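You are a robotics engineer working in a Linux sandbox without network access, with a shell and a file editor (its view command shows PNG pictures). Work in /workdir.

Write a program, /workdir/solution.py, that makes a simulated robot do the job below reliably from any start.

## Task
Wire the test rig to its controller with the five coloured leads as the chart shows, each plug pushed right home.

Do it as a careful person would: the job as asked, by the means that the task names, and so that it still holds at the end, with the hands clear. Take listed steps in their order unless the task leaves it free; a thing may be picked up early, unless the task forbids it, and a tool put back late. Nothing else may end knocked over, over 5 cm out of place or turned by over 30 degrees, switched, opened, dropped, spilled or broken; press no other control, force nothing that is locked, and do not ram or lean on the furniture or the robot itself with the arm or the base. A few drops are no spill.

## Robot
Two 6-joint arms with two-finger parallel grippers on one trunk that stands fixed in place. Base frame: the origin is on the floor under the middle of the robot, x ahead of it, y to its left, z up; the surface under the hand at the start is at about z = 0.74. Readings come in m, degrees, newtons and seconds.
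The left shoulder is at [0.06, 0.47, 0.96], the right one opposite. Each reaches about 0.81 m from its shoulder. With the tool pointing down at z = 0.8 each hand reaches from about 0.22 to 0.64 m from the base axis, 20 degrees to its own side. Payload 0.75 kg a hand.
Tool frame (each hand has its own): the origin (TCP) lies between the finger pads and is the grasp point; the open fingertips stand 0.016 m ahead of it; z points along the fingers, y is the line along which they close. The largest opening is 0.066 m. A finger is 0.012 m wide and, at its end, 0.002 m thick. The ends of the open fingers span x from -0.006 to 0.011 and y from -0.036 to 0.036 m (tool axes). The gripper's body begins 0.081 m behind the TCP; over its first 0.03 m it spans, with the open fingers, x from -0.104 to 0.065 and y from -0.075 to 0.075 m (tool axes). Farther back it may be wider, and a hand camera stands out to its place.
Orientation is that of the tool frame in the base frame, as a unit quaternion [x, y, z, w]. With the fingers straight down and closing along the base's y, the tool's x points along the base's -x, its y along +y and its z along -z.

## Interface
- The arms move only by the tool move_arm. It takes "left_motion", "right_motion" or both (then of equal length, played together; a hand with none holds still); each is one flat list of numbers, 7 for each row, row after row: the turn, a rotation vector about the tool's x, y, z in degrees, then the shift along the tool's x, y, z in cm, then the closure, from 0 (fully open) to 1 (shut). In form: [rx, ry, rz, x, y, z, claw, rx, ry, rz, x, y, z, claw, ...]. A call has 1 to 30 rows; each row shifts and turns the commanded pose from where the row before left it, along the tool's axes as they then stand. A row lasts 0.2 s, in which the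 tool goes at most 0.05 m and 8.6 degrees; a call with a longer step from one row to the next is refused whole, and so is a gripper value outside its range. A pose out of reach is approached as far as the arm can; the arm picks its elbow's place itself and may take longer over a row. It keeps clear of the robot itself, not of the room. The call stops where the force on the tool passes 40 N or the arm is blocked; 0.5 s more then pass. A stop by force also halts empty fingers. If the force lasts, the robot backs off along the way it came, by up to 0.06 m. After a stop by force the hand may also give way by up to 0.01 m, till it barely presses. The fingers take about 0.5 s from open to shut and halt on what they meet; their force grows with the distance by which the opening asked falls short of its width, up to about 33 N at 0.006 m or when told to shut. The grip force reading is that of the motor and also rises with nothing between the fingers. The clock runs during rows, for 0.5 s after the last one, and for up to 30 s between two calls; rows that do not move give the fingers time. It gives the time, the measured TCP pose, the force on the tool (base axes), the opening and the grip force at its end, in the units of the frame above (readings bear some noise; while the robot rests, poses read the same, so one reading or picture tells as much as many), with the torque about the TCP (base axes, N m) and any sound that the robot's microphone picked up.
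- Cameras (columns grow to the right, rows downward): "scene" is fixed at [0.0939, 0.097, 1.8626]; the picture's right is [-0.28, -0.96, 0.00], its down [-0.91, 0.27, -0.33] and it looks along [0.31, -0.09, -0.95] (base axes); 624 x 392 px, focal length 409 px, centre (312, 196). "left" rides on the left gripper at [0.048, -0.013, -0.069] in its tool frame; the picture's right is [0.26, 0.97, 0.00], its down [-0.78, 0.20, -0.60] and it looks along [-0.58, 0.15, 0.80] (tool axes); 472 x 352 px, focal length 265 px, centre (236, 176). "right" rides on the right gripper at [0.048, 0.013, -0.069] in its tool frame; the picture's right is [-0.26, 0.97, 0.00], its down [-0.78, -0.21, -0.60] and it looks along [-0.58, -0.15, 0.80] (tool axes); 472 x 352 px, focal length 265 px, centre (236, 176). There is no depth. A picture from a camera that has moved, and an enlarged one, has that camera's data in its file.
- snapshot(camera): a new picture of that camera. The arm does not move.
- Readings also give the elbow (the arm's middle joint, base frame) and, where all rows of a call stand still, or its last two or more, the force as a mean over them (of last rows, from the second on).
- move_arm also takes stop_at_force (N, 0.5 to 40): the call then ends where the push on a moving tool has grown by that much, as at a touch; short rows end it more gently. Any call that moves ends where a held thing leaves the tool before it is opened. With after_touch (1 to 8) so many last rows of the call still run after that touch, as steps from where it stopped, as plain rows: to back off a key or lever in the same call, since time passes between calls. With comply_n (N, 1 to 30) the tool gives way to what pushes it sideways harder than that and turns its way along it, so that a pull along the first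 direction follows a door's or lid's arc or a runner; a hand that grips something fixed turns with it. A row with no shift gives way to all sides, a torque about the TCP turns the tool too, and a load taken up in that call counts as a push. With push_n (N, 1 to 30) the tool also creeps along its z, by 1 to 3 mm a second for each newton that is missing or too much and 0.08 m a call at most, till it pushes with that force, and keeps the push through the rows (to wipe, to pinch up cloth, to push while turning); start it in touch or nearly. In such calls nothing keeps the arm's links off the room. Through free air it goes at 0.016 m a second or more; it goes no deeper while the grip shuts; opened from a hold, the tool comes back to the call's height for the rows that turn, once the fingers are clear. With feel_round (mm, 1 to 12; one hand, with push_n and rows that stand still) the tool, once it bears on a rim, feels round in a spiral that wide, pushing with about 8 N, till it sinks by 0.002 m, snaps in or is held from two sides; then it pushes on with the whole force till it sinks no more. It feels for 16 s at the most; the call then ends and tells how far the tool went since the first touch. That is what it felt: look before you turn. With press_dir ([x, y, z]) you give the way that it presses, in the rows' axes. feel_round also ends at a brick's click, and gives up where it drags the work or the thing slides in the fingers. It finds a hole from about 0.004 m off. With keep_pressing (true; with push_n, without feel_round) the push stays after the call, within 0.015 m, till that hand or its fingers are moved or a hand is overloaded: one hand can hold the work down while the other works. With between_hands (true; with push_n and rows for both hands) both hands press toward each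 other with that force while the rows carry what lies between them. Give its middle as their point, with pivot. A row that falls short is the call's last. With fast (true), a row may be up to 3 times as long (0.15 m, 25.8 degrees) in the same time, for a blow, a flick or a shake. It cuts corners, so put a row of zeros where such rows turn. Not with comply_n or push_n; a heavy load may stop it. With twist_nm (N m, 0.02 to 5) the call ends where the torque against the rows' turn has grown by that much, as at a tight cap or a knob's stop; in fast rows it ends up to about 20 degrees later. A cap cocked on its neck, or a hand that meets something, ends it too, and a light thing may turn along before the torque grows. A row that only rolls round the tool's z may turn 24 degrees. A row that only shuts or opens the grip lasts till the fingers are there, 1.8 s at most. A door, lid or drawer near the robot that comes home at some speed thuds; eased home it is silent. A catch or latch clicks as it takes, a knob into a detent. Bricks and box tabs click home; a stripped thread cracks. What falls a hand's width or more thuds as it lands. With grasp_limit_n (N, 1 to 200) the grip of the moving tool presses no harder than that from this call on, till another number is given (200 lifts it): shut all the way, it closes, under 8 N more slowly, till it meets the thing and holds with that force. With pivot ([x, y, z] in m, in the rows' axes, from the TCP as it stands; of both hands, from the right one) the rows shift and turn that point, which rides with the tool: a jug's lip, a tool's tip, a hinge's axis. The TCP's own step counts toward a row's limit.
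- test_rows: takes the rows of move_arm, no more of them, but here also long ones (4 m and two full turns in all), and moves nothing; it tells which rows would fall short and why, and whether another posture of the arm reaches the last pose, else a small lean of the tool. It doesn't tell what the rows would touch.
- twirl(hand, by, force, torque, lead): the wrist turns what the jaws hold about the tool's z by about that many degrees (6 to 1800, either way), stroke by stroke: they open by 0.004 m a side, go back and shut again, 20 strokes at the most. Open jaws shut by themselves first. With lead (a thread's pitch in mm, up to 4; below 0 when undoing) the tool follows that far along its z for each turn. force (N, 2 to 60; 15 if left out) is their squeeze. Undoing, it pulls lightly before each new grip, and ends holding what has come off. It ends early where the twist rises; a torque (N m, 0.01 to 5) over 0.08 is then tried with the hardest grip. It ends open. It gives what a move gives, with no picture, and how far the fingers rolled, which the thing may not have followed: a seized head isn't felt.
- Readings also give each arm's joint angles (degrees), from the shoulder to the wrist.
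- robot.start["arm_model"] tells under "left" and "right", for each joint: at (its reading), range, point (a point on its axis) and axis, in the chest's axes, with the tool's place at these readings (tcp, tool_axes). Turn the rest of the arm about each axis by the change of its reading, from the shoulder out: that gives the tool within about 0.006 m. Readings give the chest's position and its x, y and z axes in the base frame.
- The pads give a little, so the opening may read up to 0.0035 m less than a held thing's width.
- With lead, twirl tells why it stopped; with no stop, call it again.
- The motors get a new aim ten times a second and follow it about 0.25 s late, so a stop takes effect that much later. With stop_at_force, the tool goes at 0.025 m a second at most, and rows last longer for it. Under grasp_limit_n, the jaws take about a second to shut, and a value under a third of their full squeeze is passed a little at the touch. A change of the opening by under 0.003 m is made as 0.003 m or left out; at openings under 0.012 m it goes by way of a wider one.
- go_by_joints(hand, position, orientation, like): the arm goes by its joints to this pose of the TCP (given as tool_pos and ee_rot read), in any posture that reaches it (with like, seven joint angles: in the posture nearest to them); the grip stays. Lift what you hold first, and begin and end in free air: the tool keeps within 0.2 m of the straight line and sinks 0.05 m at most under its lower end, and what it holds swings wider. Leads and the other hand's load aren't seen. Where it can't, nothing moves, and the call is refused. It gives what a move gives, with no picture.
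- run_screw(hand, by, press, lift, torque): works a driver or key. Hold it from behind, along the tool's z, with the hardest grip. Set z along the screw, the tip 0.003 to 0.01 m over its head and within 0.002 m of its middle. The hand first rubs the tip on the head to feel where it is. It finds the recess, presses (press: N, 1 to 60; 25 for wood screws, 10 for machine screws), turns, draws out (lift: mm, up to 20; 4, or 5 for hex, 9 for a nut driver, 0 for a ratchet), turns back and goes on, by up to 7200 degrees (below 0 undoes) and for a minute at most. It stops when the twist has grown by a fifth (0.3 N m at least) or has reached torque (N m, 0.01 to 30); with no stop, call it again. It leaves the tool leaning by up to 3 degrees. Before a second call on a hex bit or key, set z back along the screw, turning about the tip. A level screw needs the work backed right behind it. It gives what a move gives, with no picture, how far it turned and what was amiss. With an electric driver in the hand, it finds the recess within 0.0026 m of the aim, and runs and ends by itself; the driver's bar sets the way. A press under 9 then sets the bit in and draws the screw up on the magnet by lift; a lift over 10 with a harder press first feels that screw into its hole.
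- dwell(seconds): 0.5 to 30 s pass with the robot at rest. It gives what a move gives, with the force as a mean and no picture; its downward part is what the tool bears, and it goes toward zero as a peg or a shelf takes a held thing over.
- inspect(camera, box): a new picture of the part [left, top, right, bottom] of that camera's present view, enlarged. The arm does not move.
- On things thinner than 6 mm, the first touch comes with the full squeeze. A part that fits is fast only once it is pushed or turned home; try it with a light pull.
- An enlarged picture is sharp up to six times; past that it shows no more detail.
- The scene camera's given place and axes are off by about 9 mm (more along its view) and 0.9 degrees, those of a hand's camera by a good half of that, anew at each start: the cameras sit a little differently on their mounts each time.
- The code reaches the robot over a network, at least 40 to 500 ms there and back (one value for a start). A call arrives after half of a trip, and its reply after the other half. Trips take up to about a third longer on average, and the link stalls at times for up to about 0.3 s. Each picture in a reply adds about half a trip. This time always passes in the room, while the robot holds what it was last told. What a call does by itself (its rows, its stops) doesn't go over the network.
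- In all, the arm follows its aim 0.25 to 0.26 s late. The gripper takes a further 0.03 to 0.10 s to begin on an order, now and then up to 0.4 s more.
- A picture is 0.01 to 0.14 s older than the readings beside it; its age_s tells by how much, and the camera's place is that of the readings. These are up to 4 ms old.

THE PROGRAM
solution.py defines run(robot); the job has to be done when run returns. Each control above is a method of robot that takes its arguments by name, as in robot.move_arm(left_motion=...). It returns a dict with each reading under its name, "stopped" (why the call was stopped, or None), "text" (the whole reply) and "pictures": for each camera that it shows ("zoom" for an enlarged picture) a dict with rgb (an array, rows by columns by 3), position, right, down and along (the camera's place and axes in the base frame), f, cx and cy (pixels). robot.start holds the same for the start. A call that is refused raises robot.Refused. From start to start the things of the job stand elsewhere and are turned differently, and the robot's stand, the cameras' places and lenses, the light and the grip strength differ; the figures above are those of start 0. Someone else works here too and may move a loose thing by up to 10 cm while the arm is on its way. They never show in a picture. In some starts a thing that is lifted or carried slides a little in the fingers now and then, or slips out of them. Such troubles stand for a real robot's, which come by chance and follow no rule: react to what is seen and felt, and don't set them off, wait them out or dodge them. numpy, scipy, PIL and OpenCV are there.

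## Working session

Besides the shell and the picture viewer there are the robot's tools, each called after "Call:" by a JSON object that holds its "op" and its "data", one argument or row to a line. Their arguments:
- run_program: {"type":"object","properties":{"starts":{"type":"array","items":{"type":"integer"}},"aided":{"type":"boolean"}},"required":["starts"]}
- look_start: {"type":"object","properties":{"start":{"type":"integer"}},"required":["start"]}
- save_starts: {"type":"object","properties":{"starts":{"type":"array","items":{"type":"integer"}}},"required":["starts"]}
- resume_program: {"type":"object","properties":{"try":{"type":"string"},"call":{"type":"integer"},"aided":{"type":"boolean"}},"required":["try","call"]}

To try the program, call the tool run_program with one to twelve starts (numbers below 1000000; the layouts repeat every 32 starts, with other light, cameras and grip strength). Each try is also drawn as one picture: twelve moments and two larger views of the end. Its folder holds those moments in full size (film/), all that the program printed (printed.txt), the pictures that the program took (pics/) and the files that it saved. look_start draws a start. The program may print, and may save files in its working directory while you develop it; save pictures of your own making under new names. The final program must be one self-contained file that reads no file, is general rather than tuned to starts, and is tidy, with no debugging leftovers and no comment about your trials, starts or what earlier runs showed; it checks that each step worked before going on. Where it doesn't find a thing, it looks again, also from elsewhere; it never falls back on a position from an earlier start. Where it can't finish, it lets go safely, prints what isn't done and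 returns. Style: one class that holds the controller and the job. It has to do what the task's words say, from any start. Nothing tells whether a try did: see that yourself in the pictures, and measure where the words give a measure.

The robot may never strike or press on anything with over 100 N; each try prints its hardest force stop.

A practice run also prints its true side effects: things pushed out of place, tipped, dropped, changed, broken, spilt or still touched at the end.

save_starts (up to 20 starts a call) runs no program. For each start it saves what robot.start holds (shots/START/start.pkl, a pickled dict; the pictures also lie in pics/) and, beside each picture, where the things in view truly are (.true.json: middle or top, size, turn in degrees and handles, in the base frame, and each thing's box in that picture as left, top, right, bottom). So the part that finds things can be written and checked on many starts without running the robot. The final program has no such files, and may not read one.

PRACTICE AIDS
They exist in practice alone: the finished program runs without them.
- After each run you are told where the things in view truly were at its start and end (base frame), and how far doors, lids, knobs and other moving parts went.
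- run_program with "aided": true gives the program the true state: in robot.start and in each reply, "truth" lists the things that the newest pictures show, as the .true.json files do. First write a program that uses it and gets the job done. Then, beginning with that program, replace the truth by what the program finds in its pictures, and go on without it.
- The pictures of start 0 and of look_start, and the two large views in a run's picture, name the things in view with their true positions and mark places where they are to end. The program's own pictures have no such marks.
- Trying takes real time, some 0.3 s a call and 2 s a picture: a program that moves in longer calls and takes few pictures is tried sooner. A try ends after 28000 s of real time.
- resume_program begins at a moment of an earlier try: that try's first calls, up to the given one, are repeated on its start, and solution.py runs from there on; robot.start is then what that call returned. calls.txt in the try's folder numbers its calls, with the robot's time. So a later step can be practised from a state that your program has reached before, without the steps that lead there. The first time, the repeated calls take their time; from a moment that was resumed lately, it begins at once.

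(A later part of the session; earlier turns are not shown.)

```bash
cd /workdir; ls; wc -l src/*.py; cat src/a_head.py src/b_arm.py
```

```text
base.py
dev.py
ef.py
fing.py
k1.py
k10.py
k11.py
k2.py
k3.py
k4.py
k5.py
k6.py
k7.py
k8.py
k9.py
kin.py
lay.pkl
lay.py
lg.py
mk.py
mont.py
pan.pkl
paneldim.py
pics
plugdim.py
reach.pkl
rec.py
runs
sheet.py
sheet2.py
shots
solution.py
src
src_v1
start0
t1.py
t2.py
t3.py
t4.py
t5.py
t6.py
t7.py
t8.py
t9.py
u.py
v
w10.pkl
x1.py
x2.py
x3.py
x4.py
x5.py
x6.py
x7.py
x7h.py
x8.py
x9.py
  120 src/a_head.py
  178 src/b_arm.py
  188 src/c_see.py
  137 src/d_find.py
   62 src/e_job.py
  394 src/f_job.py
 1079 total
"""Wire the test rig to its controller with the five coloured leads.

The scene camera shows where the boxes and the loose plugs lie.  Each hand
camera is calibrated on its own fingers and then measures plugs and sockets by
fitting their outlines.  The left hand serves the rig, the right hand the
controller.  Lengths are in metres; poses are 4 x 4 matrices in the base frame.
"""
from itertools import product
from types import SimpleNamespace

import cv2
import numpy as np
from scipy.optimize import least_squares
from scipy.spatial.transform import Rotation

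TABLE = 0.74
SIDE = {"left": 1.0, "right": -1.0}
JOINTS = [0, 1, 3, 4, 5, 6]
# The angle by which a joint trails its command, and how it grows for each metre of reach.
FRICTION = np.radians([0.15, 0.4, 0.33, 0, 0.18, 0])
FRICTION_PER_REACH = np.radians([0, 1.15, 0, 0, 0, 0])
# The joints' stiffness in N m per radian.
STIFFNESS = np.array([150.0, 105.0, 225.0, 80.0, 90.0, 20.0])
MOST_SAG = np.array([0.02] * 3 + [0.05] * 3)

# A plug's frame: origin in the middle of its front face, x along the pin.
PLUG_RADIUS, PLUG_BODY, PLUG_LENGTH = 0.0074, 0.0275, 0.041
PIN = {"red": 0.014, "black": 0.014, "yellow": 0.009, "green": 0.009, "blue": 0.009}
CHART = {"red": (0, 0), "black": (1, 1), "yellow": (2, 3), "green": (3, 4), "blue": (4, 2)}

# A box's frame: origin in the middle of its front bottom edge, x into the box.
RIG = dict(name="rig", width=0.39, depth=0.17, height=0.085, socket_height=0.05,
           sockets=(0.155, 0.09, 0.0, -0.075, -0.15), machinery=(0.04, 0.21))
CONTROLLER = dict(name="controller", width=0.34, depth=0.16, height=0.125, socket_height=0.05,
                  sockets=(0.13, 0.07, -0.01, -0.07, -0.13), machinery=(0.14, 0.3))
BOX_SPACING = 0.421
DISC_RADIUS = 0.0115

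# Corners of a finger in the tool frame, y counted outward from its pad.
TIP_BACK, TIP_OUTER, TIP_FRONT = (0.008, 0, 0.016), (0.008, 0.0019, 0.016), (-0.0018, 0, 0.016)
RIDGE_BACK, RIDGE_FRONT = (0.014, 0.015, -0.014), (-0.0127, 0.003, -0.014)
KNUCKLE = ((0.02, 0.028, -0.044), (0.03, 0.006, -0.044), (-0.0236, 0.006, -0.044),
           (0.026, 0.03, -0.06), (0.026, 0.007, -0.06), (-0.02, 0.007, -0.06))
HEEL = (0.011, 0.0019, 0.016)
FULL_OPENING = 0.066
# Edges of the gripper's rail, housing and camera, as x, half width and z.
BODY = ((-0.025, 0.076, -0.078), (0.025, 0.076, -0.078), (-0.025, 0.076, -0.1), (0.025, 0.076, -0.1),
        (-0.104, 0.04, -0.1), (-0.113, 0.04, -0.123), (-0.06, 0.04, -0.09), (0.066, 0.035, -0.06))

# The robot keeps its hands out of the space behind this x and below this z.
TRUNK = (0.172, 0.93)

TILT = 25.0
# How far behind a plug's face the fingers may take it; the first place is the firm one.
GRIP_PLACES = (0.016, 0.008, 0.024, 0.043)
PUSHES = (2, 6, 9, 12, 14, 16, 18, 20, 22)
HOME_GAP = 0.0022


def frame(position=(0, 0, 0), rotation=None):
    pose = np.eye(4)
    pose[:3, 3] = position
    if rotation is not None:
        pose[:3, :3] = rotation
    return pose


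def turn(axes, *degrees):
    """The pose turned about its own axes, one after the other."""
    angles = degrees if len(degrees) > 1 else degrees[0]
    return frame(rotation=Rotation.from_euler(axes.upper(), angles, degrees=True).as_matrix())


def carry(pose, points):
    return np.asarray(points) @ pose[:3, :3].T + pose[:3, 3]


def gap(goal, pose):
    """Shift and rotation vector, in base axes, that take pose to goal."""
    spin = Rotation.from_matrix(goal[:3, :3] @ pose[:3, :3].T).as_rotvec()
    return np.r_[goal[:3, 3] - pose[:3, 3], spin]


def nudge(pose, change):
    """The inverse of gap."""
    spin = Rotation.from_rotvec(change[3:]).as_matrix()
    return frame(pose[:3, 3] + change[:3], spin @ pose[:3, :3])


def is_close(goal, pose, distance, degrees):
    way = gap(goal, pose)
    return norm(way[:3]) < distance and norm(way[3:]) < np.radians(degrees)


def heading(pose):
    return np.degrees(np.arctan2(pose[1, 0], pose[0, 0]))


def attitude(tilt, roll=0.0):
    """The tool's axes in the frame of a plug that it holds from above."""
    return turn("xy", roll, 180.0 - tilt)


inverse = np.linalg.inv
norm = np.linalg.norm


class Wiring:
    def __init__(self, robot):
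        self.robot = robot
        self.state = robot.start
        self.arms = {hand: self.describe_arm(hand) for hand in SIDE}
        self.boxes = {"left": SimpleNamespace(**RIG, surveyed=False),
                      "right": SimpleNamespace(**CONTROLLER, surveyed=False)}
        self.scene = self.view_of(robot.start["pictures"]["scene"])
        self.plugged = set()
        self.table = None
        self.troubles = []
        self.shunned = []

    def describe_arm(self, hand):
        start = self.robot.start
        model = {key: np.array(value) for key, value in start["arm_model"][hand].items()}
        chest = frame(start["chest position"], np.transpose(start["chest axes"]))
        axes = model["axis"][JOINTS] @ chest[:3, :3].T
        picture = self.view_of(start["pictures"][hand])
        reading = self.reading(hand)
        return SimpleNamespace(
            axes=axes / norm(axes, axis=1)[:, None], points=carry(chest, model["point"][JOINTS]),
            rest=np.radians(model["at"][JOINTS]), limits=np.radians(model["range"][JOINTS]), tool=reading,
            offsets=np.zeros(6), aim=reading, lead=np.zeros(6), sag=np.zeros(6), claw=0.0, load=None,
            lens=picture, mount=inverse(reading) @ picture.pose)

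    def reading(self, hand):
        rotation = Rotation.from_quat(self.state[hand + "_ee_rot"]).as_matrix()
        return frame(self.state[hand + "_tool_pos"], rotation)

    def pose(self, hand):
        """The tool's true pose: its reading, corrected for the joints' offsets."""
        return self.correction(hand, self.joints(hand), self.arms[hand].offsets) @ self.reading(hand)

    def correction(self, hand, angles, offsets):
        return self.forward(hand, angles + offsets)[0] @ inverse(self.forward(hand, angles)[0])

    def opening(self, hand):
        return self.state[hand + "_opening"]

    def joints(self, hand):
        return np.radians(self.state[hand + "_joint angles"])[JOINTS]

    def forward(self, hand, angles):
        """The tool's pose and Jacobian at these joint angles."""
        arm, link, lines = self.arms[hand], np.eye(4), []
        spins = Rotation.from_rotvec(arm.axes * (angles - arm.rest)[:, None]).as_matrix()
        for axis, point, spin in zip(arm.axes, arm.points, spins):
            lines.append((link[:3, :3] @ axis, carry(link, point)))
            link = link @ frame(point - spin @ point, spin)
        tool = link @ arm.tool
        axes, points = np.swapaxes(lines, 0, 1)
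        return tool, np.hstack([np.cross(axes, tool[:3, 3] - points), axes]).T

    def solve(self, hand, pose, angles):
        """Joint angles near the given ones that reach the pose, or None."""
        for _ in range(30):
            tool, jacobian = self.forward(hand, angles)
            miss = gap(pose, tool)
            if np.abs(miss).max() < 3e-5:
                return angles
            step = np.linalg.solve(jacobian.T @ jacobian + 1e-6 * np.eye(6), jacobian.T @ miss)
            angles = angles + step * min(1.0, 0.4 / np.abs(step).max())
        return None

    def posture(self, hand, pose, near=None):
        """Joint readings that reach a true pose, or None.

        A short way from the readings given as near, the arm keeps its posture;
        elsewhere it takes the one whose wrist is not flipped.
        """
        arm = self.arms[hand]
        if near is not None and is_close(pose, self.forward(hand, near + arm.offsets)[0], 0.06, 25):
            angles = self.solve(hand, pose, near + arm.offsets)
            if angles is not None:
                return angles - arm.offsets
        angles = self.solve(hand, pose, arm.rest)
        if angles is None:
            return None
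        if angles[4] < 0:
            angles = angles * (1, 1, 1, 1, -1, 1) + np.radians([0, 0, 0, 180, 0, 180])
        return (angles - arm.offsets + np.pi) % (2 * np.pi) - np.pi

    def spare_reach(self, hand, pose):
        """How many degrees the joints stay off their ends and singularities at this pose."""
        angles, limits = self.posture(hand, pose), self.arms[hand].limits
        if angles is None:
            return -90.0
        spare = np.degrees(np.minimum(angles - limits[:, 0], limits[:, 1] - angles).min())
        return min(spare, (np.degrees(angles[2]) - 25) / 2, np.degrees(angles[4]) - 4)

    def aims_between(self, hand, start, end, count, push):
        """Commands that take the tool straight between two postures, the wrist turning evenly.

        Each joint's command leads it by what its friction and its share of the push take.
        """
        arm, aims, last = self.arms[hand], [], start
        first, final = (self.forward(hand, angles)[0][:3, 3] for angles in (start, end))
        for share in np.arange(1, count + 1) / count:
            angles, point = start + share * (end - start), first + share * (final - first)
            for _ in range(4):
                tool, jacobian = self.forward(hand, angles)
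                angles[:3] += np.linalg.solve(jacobian[:3, :3], point - tool[:3, 3])
            step, give, last = (angles - last) * count, 0.0, angles
            if push is not None:
                step = np.linalg.lstsq(jacobian, np.r_[push / norm(push), 0, 0, 0], rcond=0.01)[0]
                give = jacobian.T @ np.r_[push, np.cross(0.012 * tool[:3, 2], push)] / STIFFNESS
            friction = FRICTION + FRICTION_PER_REACH * norm((point - arm.points[1])[:2])
            arm.lead = np.where(np.abs(step) > 0.001, np.sign(step) * friction, arm.lead)
            aims.append(nudge(tool, arm.sag + jacobian @ (arm.lead + give)))
        return aims

    def rows_to(self, hand, aims, stride):
        """Rows that take the commanded pose through these poses."""
        arm, rows = self.arms[hand], []
        for aim in aims:
            whole = gap(aim, arm.aim)
            count = max(1, int(np.ceil(max(norm(whole[:3]) / stride, norm(whole[3:]) / 0.145))))
            for _ in range(count):
                back = arm.aim[:3, :3].T / count
                row = [*np.degrees(back @ whole[3:]), *(100 * back @ whole[:3]), arm.claw]
                arm.aim = nudge(arm.aim, whole / count)
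                rows.append([float(value) for value in row])
        return rows

    def play(self, rows):
        """Send rows to one or both hands; returns why they were stopped, or None."""
        length = max(map(len, rows.values()))
        for first in range(0, length, 30):
            motions = {hand + "_motion": sum(own[first:first + 30], []) for hand, own in rows.items()}
            self.state = self.robot.move_arm(**motions)
            if self.state["stopped"]:
                for hand in rows:
                    self.arms[hand].aim, self.arms[hand].lead = self.reading(hand), np.zeros(6)
                return self.state["stopped"]
        return None

    def still(self, hand):
        return [0.0] * 6 + [self.arms[hand].claw]

    def drive(self, ways, stride=0.04, push=None):
        """Take each hand through its poses, in step; returns why they were stopped, or None."""
        starts, rows, legs = {}, {hand: [] for hand in ways}, []
        for hand, poses in ways.items():
            arm, angles = self.arms[hand], self.joints(hand)
            if push is None:
                sag = gap(arm.aim, self.reading(hand)) - self.forward(hand, angles)[1] @ arm.lead
                arm.sag = np.clip(sag, -MOST_SAG, MOST_SAG)
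            starts[hand] = self.posture(hand, self.pose(hand), angles)
        for poses in zip(*ways.values()):
            ends = {hand: self.posture(hand, pose, starts[hand]) for hand, pose in zip(ways, poses)}
            if any(angles is None for angles in (*starts.values(), *ends.values())):
                return "a pose is out of reach"
            legs.append({hand: (starts[hand], ends[hand]) for hand in ways})
            starts = ends
        for leg in legs:
            count = max(self.steps(hand, *leg[hand], stride) for hand in ways)
            for hand in ways:
                aims = self.aims_between(hand, *leg[hand], count, push)
                rows[hand] += self.rows_to(hand, aims, min(1.5 * stride, 0.049))
            length = max(map(len, rows.values())) + (count > 3 and leg is legs[-1])
            for hand, own in rows.items():
                own += [self.still(hand)] * (length - len(own))
        return self.play(rows)

    def steps(self, hand, start, end, stride):
        way = gap(self.forward(hand, end)[0], self.forward(hand, start)[0])
        return 1 + int(max(norm(way[:3]) / stride, norm(way[3:]) / 0.125, np.abs(end - start).max() / 0.16))

    def move_hands(self, ways, stride=0.04):
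        stopped = self.drive(ways, stride)
        if stopped:
            raise RuntimeError(stopped)

    def move(self, hand, *poses, stride=0.04):
        self.move_hands({hand: poses}, stride)

    def settle(self, hand, goal, within, tries):
        """Work the tool onto the goal."""
        for _ in range(tries):
            if not is_close(goal, self.pose(hand), within, 1.0):
                self.move(hand, goal, stride=0.012)

    def set_claw(self, hand, opening):
        """Set the opening that the fingers take during the next move."""
        self.arms[hand].claw = float(np.clip(1 - opening / FULL_OPENING, 0, 1))

    def set_opening(self, hand, opening):
        self.set_claw(hand, opening)
        self.play({hand: [self.still(hand)]})
```

```bash
cd /workdir; cat src/c_see.py
```

```text
    # -------------------------------------------------------------- pictures

    @staticmethod
    def view_of(picture):
        """A picture with its camera, coloured so that the table and panels read 1, 1, 1."""
        axes = np.column_stack([picture["right"], picture["down"], picture["along"]])
        rgb = picture["rgb"].astype(np.float32) + 1
        pixels = rgb[::4, ::4].reshape(-1, 3)
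        pale = pixels[pixels.min(axis=1) > 0.55 * pixels.max(axis=1)]
        level = pale.mean(axis=1)
        white = np.median(pale[level > 0.65 * np.percentile(level, 90)], axis=0)
        return SimpleNamespace(
            rgb=cv2.GaussianBlur(rgb / white, (0, 0), 0.7), hidden=np.zeros(rgb.shape[:2], np.uint8),
            pose=frame(picture["position"], Rotation.from_matrix(axes).as_matrix()),
            focal=picture["f"], centre=np.array([picture["cx"], picture["cy"]]),
            size=np.array(rgb.shape[1::-1]))

    def look(self, camera, at=None):
        """A new picture, enlarged to just take in the given points if there are any."""
        arm = self.arms.get(camera)
        lens = SimpleNamespace(**vars(arm.lens if arm else self.scene))
        if arm:
            lens.pose = self.pose(camera) @ arm.mount
        if at is None:
            reply, name = self.robot.snapshot(camera=camera), camera
        else:
            pixels = np.clip(self.project(lens, at), 0, lens.size)
            half = lens.size * np.clip((np.ptp(pixels, axis=0) / lens.size).max(), 0.2, 1) / 2
            middle = np.clip((pixels.min(axis=0) + pixels.max(axis=0)) / 2, half, lens.size - half)
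            box = [int(round(value)) for value in (*(middle - half), *(middle + half))]
            reply, name = self.robot.inspect(camera=camera, box=box), "zoom"
        self.state = {**self.state, **reply}
        view = self.view_of(reply["pictures"][name])
        view.pose = self.pose(camera) @ arm.mount if arm else lens.pose
        if arm:
            self.hide_fingers(view, self.pose(camera), self.opening(camera))
        return view

    @staticmethod
    def project(view, points):
        local = carry(inverse(view.pose), points)
        return view.centre + view.focal * local[..., :2] / np.maximum(local[..., 2:], 1e-3)

    @staticmethod
    def sample(image, pixels, outside=np.nan):
        grid = np.clip(pixels - 0.5, -9, 9999).astype(np.float32).reshape(len(pixels), -1, 2)
        values = cv2.remap(image, grid, None, cv2.INTER_LINEAR, borderValue=(outside,) * 4)
        return values.reshape(pixels.shape[:-1] + image.shape[2:])

    def hide(self, view, corners, margin=0.0):
        """Mark a convex solid as something that the picture cannot see past."""
        hull = cv2.convexHull(np.clip(self.project(view, corners), -9999, 9999).astype(np.int32))
        cv2.fillConvexPoly(view.hidden, hull, 1)
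        cv2.polylines(view.hidden, [hull], True, 1, 1 + int(2 * margin * view.focal))

    @staticmethod
    def finger(corners, side, opening):
        return (np.array(corners) + (0, opening / 2, 0)) * (1, side, 1)

    def hide_fingers(self, view, tool, opening):
        for side in (-1, 1):
            corners = self.finger((TIP_BACK, TIP_OUTER, TIP_FRONT, *KNUCKLE), side, opening)
            self.hide(view, carry(tool, corners), margin=0.007)

    def flatten(self, view, points):
        """The picture's colours at a grid of points; NaN where it does not show them."""
        pixels = self.project(view, points)
        rgb = self.sample(view.rgb, pixels)
        rgb[self.sample(view.hidden, pixels, 1) > 0] = np.nan
        return rgb

    @staticmethod
    def is_colour(rgb, colour):
        red, green, blue = np.moveaxis(np.log(rgb + 0.05), -1, 0)
        if colour == "black":
            return (rgb.max(axis=-1) < 0.5) & (np.ptp([red, green, blue], axis=0) < 0.45)
        if colour == "red":
            return (red - green > 0.55) & (green - blue < 0.3)
        if colour == "yellow":
            return (green - blue > 0.45) & (red - green > -0.1)
        if colour == "green":
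            return (green - red > 0.4) & (green - blue > 0.12)
        return (blue - red > 0.65) & (blue - green > 0.35)

    @staticmethod
    def strength(view, colour):
        """An image that is high on this colour and low on the table and the panels."""
        weights = {"red": (1, -0.5, -0.5), "yellow": (0.5, 0.5, -1), "green": (-1, 1, 0),
                   "blue": (-0.7, -0.3, 1), "black": (-0.2, -0.5, -0.3)}
        return view.rgb @ np.float32(weights[colour])

    def fit(self, view, image, outline, prior, spread, start=None, reach=0.03, contrast=0.03):
        """Fit a thing's outline to the edges where the image falls off.

        outline(pose) gives short segments in the thing's frame, clockwise in the
        picture.  spread is how far the pose may be off the prior, along (m) and
        about (degrees) its own axes; reach is the angle within which edges are
        sought at first.  Returns the pose and, for each segment, whether an edge
        lies on it (1), none does (0) or it is out of sight (NaN).
        """
        pose = prior if start is None else start
        stiffness = 1 / np.r_[spread[:3], np.radians(spread[3:])] ** 2
        noise = 0.25 + view.focal / 2000
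        for radius in np.geomspace(max(reach * view.focal, 4 * noise), 4 * noise, 6):
            segments = outline(pose)
            points = segments.mean(axis=1)
            ends = self.project(view, carry(pose, segments))
            along = ends[:, 1] - ends[:, 0]
            normals = along[:, ::-1] * (1, -1) / (norm(along, axis=1)[:, None] + 1e-9)
            pixels = self.project(view, carry(pose, points))
            edges, found, seen = self.find_edges(view, image, pixels, normals, radius, contrast)
            for _ in range(3):
                local = carry(inverse(view.pose) @ pose, points)
                misses = np.sum((self.project(view, carry(pose, points)) - edges) * normals, axis=1)
                slope = np.c_[normals, -np.sum(normals * local[:, :2], axis=1) / local[:, 2]]
                slope = (slope * view.focal / local[:, 2:]) @ view.pose[:3, :3].T @ pose[:3, :3]
                jacobian = np.c_[slope, np.cross(points, slope)]
                weights = found / (1 + (3 * misses / radius) ** 2) / (radius / 2) ** 2
                drift = (gap(pose, prior).reshape(2, 3) @ pose[:3, :3]).ravel()
                step = np.linalg.solve((jacobian.T * weights) @ jacobian + np.diag(stiffness),
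                                       -jacobian.T @ (weights * misses) - stiffness * drift)
                pose = nudge(pose, (step.reshape(2, 3) @ pose[:3, :3].T).ravel())
        return pose, np.where(seen, found & (np.abs(misses) < 2.5 * noise), np.nan)

    def find_edges(self, view, image, pixels, normals, radius, contrast):
        """The steepest fall of the image along each normal, within the radius."""
        offsets = np.arange(-np.ceil(radius) - 1.5, np.ceil(radius) + 2, 0.5)
        lines = pixels[:, None] + offsets[:, None] * normals[:, None]
        profile = self.sample(image, lines)
        profile[self.sample(view.hidden, lines, 1) > 0] = np.nan
        fall = np.nan_to_num(profile[:, :-4] - profile[:, 4:])
        offsets = offsets[2:-2]
        best = 1 + np.argmax((fall * np.exp(-0.5 * (offsets / radius) ** 2))[:, 1:-1], axis=1)
        before, peak, after = (fall[np.arange(len(fall)), best + k] for k in (-1, 0, 1))
        fine = np.clip((before - after) / np.minimum(2 * (before + after - 2 * peak), -1e-6), -1, 1)
        edges = pixels + (offsets[best] + fine / 2)[:, None] * normals
        middle = profile.shape[1] // 2
        seen = ~np.isnan(profile[:, middle - 4:middle + 5]).any(axis=1)
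        return edges, (peak > contrast) & (before != 0) & (after != 0), seen

    def best_fit(self, view, image, outline, prior, spread, shifts, **options):
        """The fit with the most edges, from starts shifted along the prior's axes."""
        fits = [self.fit(view, image, outline, prior, spread, prior @ frame(shift), **options)
                for shift in shifts]
        return max(fits, key=lambda fit: np.nansum(fit[1]))

    @staticmethod
    def split(start, end, count):
        points = np.linspace(start, end, count + 1)
        return np.stack([points[:-1], points[1:]], axis=1)

    @staticmethod
    def ring(x, radius, count):
        """Points round the x axis, clockwise when seen along it."""
        angles = (np.arange(count) + 0.5) * 2 * np.pi / count
        return np.c_[np.full(count, x), radius * np.cos(angles), radius * np.sin(angles)]

    def circle(self, centre, radius, count):
        points = self.ring(0.0, radius / np.cos(np.pi / count), count) + centre
        return np.stack([points, np.roll(points, -1, axis=0)], axis=1)

    def plug_solids(self):
        corner = 1 / np.cos(np.pi / 8)
        body = [(0.0, PLUG_RADIUS), (-PLUG_BODY, PLUG_RADIUS), (-PLUG_BODY - 0.003, 0.005)]
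        sleeve = [(-PLUG_BODY - 0.003, 0.0045), (-PLUG_LENGTH, 0.0028)]
        return (np.vstack([self.ring(x, radius * corner, 8) for x, radius in body]),
                np.vstack([self.ring(x, radius, 16) for x, radius in sleeve]))

    def plug_outline(self, view):
        solids = self.plug_solids()

        def outline(pose):
            pixels = [self.project(view, carry(pose, solid)).astype(np.float32) for solid in solids]
            hulls = [cv2.convexHull(own, returnPoints=False)[:, 0] for own in pixels]
            segments = []
            for own, other in ((0, 1), (1, 0)):
                for a, b in zip(hulls[own], np.roll(hulls[own], -1)):
                    if max(solids[own][[a, b], 0]) < -PLUG_LENGTH + 0.001:
                        continue
                    count = int(norm(pixels[own][a] - pixels[own][b]) / view.focal / 0.011 + 0.5)
                    pieces = self.split(solids[own][a], solids[own][b], count)
                    middles = self.split(pixels[own][a], pixels[own][b], count).mean(axis=1)
                    cover = pixels[other][hulls[other]]
                    segments += [piece for piece, middle in zip(pieces, middles.tolist())
                                 if cv2.pointPolygonTest(cover, middle, True) < -1]
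            return np.array(segments or np.zeros((1, 2, 3)))
        return outline
```

```bash
cd /workdir; cat src/d_find.py
```

```text
    # --------------------------------------------------------------- finding

    def calibrate_camera(self, hand, view):
        """Find the hand camera's true place on the gripper from its open fingers."""
        segments = []
        for side in (-1, 1):
            back, outer, front, ridge_back, ridge_front = self.finger(
                (TIP_BACK, TIP_OUTER, TIP_FRONT, RIDGE_BACK, RIDGE_FRONT), side, self.opening(hand))
            lines = [self.split(outer, ridge_back, 20)[1:], self.split(front, back, 10)[2:-2],
                     self.split(ridge_front, front, 20)[:-1]]
            segments.append(np.vstack(lines)[:, ::side])
        segments = np.vstack(segments)
        view.hidden[:] = 0
        shifts = np.mgrid[-2:3, -2:3, -2:3].reshape(3, -1).T * 0.006
        tool, hits = self.best_fit(view, self.strength(view, "black"), lambda pose: segments,
                                   self.pose(hand), [0.008] * 3 + [0.3] * 3,
                                   shifts[norm(shifts, axis=1) < 0.0125], reach=0.06)
        if np.nanmean(hits) < 0.75:
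            raise RuntimeError(f"the {hand} camera does not show its fingers clearly")
        self.arms[hand].mount = inverse(tool) @ view.pose

    @staticmethod
    def table_grid(x_range, y_range, height, cell):
        x, y = np.meshgrid(np.arange(*x_range, cell), np.arange(*y_range, cell), indexing="ij")
        return np.stack([x, y, np.full_like(x, height)], axis=-1)

    @staticmethod
    def blobs(mask, width, bridge=1):
        """The parts of a mask that are at least so many cells wide, largest first."""
        mask = mask.astype(np.uint8)
        for kind, size in ((cv2.MORPH_CLOSE, bridge), (cv2.MORPH_OPEN, width)):
            mask = cv2.morphologyEx(mask, kind, cv2.getStructuringElement(cv2.MORPH_ELLIPSE, (size, size)))
        count, labels, stats, _ = cv2.connectedComponentsWithStats(mask)
        return [labels == k for k in sorted(range(1, count), key=lambda k: -stats[k, 4])]

    def find_boxes(self, view):
        """Place the controller by its teal lid, and the rig roughly beside it."""
        box, cell = self.boxes["right"], 0.002
        grid = self.table_grid((0.3, 0.95), (-0.7, 0.7), TABLE + box.height, cell)
        red, green, blue = np.moveaxis(self.flatten(view, grid), -1, 0)
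        teal = (blue > 1.35 * red) & (green > 1.2 * red) & (green < 0.7)
        for lid in self.blobs(teal, 15, bridge=9)[:3]:
            points = grid[lid][:, :2]
            far = [points[points[:, 1] == y, 0].max() for y in np.unique(points[:, 1])]
            across = np.unique(points[:, 1])
            if not (0.9 < np.ptp(across) / box.width < 1.2 and 0.85 < lid.sum() * cell ** 2 / box.width / box.depth < 1.3):
                continue
            yaw = -np.degrees(np.arctan(np.polyfit(across[25:-25], far[25:-25], 1)[0]))
            local = points @ turn("z", yaw)[:2, :2]
            low, high = np.percentile(local, [1, 99], axis=0)
            # The box's teal flank shows on the side toward the camera, so the other side counts.
            seen_from_left = view.pose[1, 3] > points[:, 1].mean()
            middle = low[1] + 0.49 * box.width if seen_from_left else high[1] - 0.49 * box.width
            box.pose = turn("z", yaw) @ frame((high[0] - 0.99 * box.depth, middle, TABLE))
            self.boxes["left"].pose = box.pose @ frame((0, BOX_SPACING, 0))
            return
        raise RuntimeError("the controller is not in sight")

    def socket(self, hand, index):
        box = self.boxes[hand]
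        return box.pose @ frame((0, box.sockets[index], box.socket_height))

    def discs_in(self, view, plane):
        """Where dark discs of a socket's size show near a plane's y axis, in its frame."""
        y, z = np.meshgrid(np.arange(-0.2, 0.2, 0.001), np.arange(-0.06, 0.06, 0.001), indexing="ij")
        grid = np.stack([0 * y, y, z], axis=-1)
        grey = np.log(self.flatten(view, carry(plane, grid))[..., 1] + 0.1)
        inner, outer = ([np.roll(grey, step, axis=(0, 1))
                         for step in np.round(self.ring(0, radius, 16)[:, 1:]).astype(int)]
                        for radius in (7.5, 15))
        rims = np.sort(np.nan_to_num(np.subtract(outer, inner)), axis=0)[3]
        return [grid[blob].mean(axis=0) for blob in self.blobs(rims > 0.08, 3)]

    def fit_panel(self, hand, view, index, spread):
        """A socket's pose, from the outlines of all the sockets in the picture."""
        box, prior = self.boxes[hand], self.socket(hand, index)
        centres = np.array([(0, y - box.sockets[index], 0) for y in box.sockets])
        segments = np.vstack([self.circle(centre, DISC_RADIUS, 32) for centre in centres])
        discs = self.discs_in(view, prior)
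        shifts = [disc - centre for disc in discs for centre in centres if norm(disc - centre) < 2 * spread]
        if not shifts:
            return None
        sketch = np.zeros(view.hidden.shape, np.float32)
        for disc in discs:
            rim = carry(prior, self.ring(0, DISC_RADIUS, 24) + disc)
            cv2.fillConvexPoly(sketch, self.project(view, rim).astype(np.int32), 1.0)
        spreads, fits = [spread] * 3 + [4] * 3, []
        for shift in shifts:
            pose = prior @ frame(shift)
            for image, reach in ((cv2.blur(sketch, (3, 3)), 0.08), (self.strength(view, "black"), 0.012)):
                pose, hits = self.fit(view, image, lambda pose: segments, prior, spreads, pose, reach)
            fits.append((pose, hits))
        pose, hits = max(fits, key=lambda fit: np.nansum(fit[1]))
        counts = np.nansum(hits.reshape(len(centres), -1), axis=1)
        if np.sum(counts > 12) < 3 or np.nanmean(hits) < 0.85:
            return None
        # The red socket tells the row's sockets from one another.
        rgb = self.flatten(view, carry(pose, [self.ring(0, 0.007, 12) + centre for centre in centres]))
        reds = np.sum(rgb[..., 0] > 1.35 * rgb[..., 1], axis=1) > 3
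        if reds[1:].any() or not (reds[0] or box.surveyed and counts[0] < 20):
            return None
        return pose

    def on_free_table(self, view, grid):
        """Where the picture shows the table top in front of and beside the boxes."""
        mask = SimpleNamespace(**{**vars(view), "hidden": np.zeros_like(view.hidden)})
        for box in self.boxes.values():
            corners = [(x, y * box.width / 2, z) for x in (0.004, box.depth + 0.1) for y in (-1, 1)
                       for z in (0, box.height)]
            self.hide(mask, carry(box.pose, corners))
        return self.sample(mask.hidden, self.project(view, grid), 1) == 0

    def plugs_in(self, rgb, grid, colour):
        """Poses of the plugs of this colour in a picture flattened onto the table, best first."""
        mask = self.is_colour(rgb, colour)
        unlike = np.where(np.isnan(rgb[..., 0]), 0.5, mask).astype(np.float32)
        body = [(x, y, 0) for x in np.arange(-0.026, 0, 0.004) for y in (-0.004, 0, 0.004)]
        tail = [(x, 0, 0) for x in np.arange(-0.05, -0.031, 0.001)]
        beside = [(x, y, 0) for x in np.arange(-0.042, 0.01, 0.004) for y in (-0.0125, 0.0125)]
        ahead = [(x, y, 0) for x in (0.008, 0.012, 0.016, 0.02) for y in (-0.004, 0, 0.004)]

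        def likeness(plug):
            shares = [self.at(unlike, grid, carry(plug, part), 0.5).mean() for part in (body, tail, beside, ahead)]
            return np.dot(shares, (1.0, 0.3, -1.2, -0.3))

        plugs = []
        for blob in self.blobs(mask, 9)[:12]:
            if 200 < blob.sum() < 1300:
                axis = np.linalg.eigh(np.cov(grid[blob][:, :2].T))[1][:, 1]
                middle = frame(grid[blob].mean(axis=0)) @ turn("z", np.degrees(np.arctan2(axis[1], axis[0])))
                plugs.append(max((middle @ turn("z", yaw) @ frame((0.016, 0, 0)) for yaw in (0, 180)), key=likeness))
        return sorted((plug for plug in plugs if likeness(plug) > 0.55), key=likeness, reverse=True)

    def at(self, image, grid, points, outside):
        """Values of an image of the table at these points."""
        return self.sample(image, (points - grid[0, 0])[..., 1::-1] / 0.001 + 0.5, outside)
```

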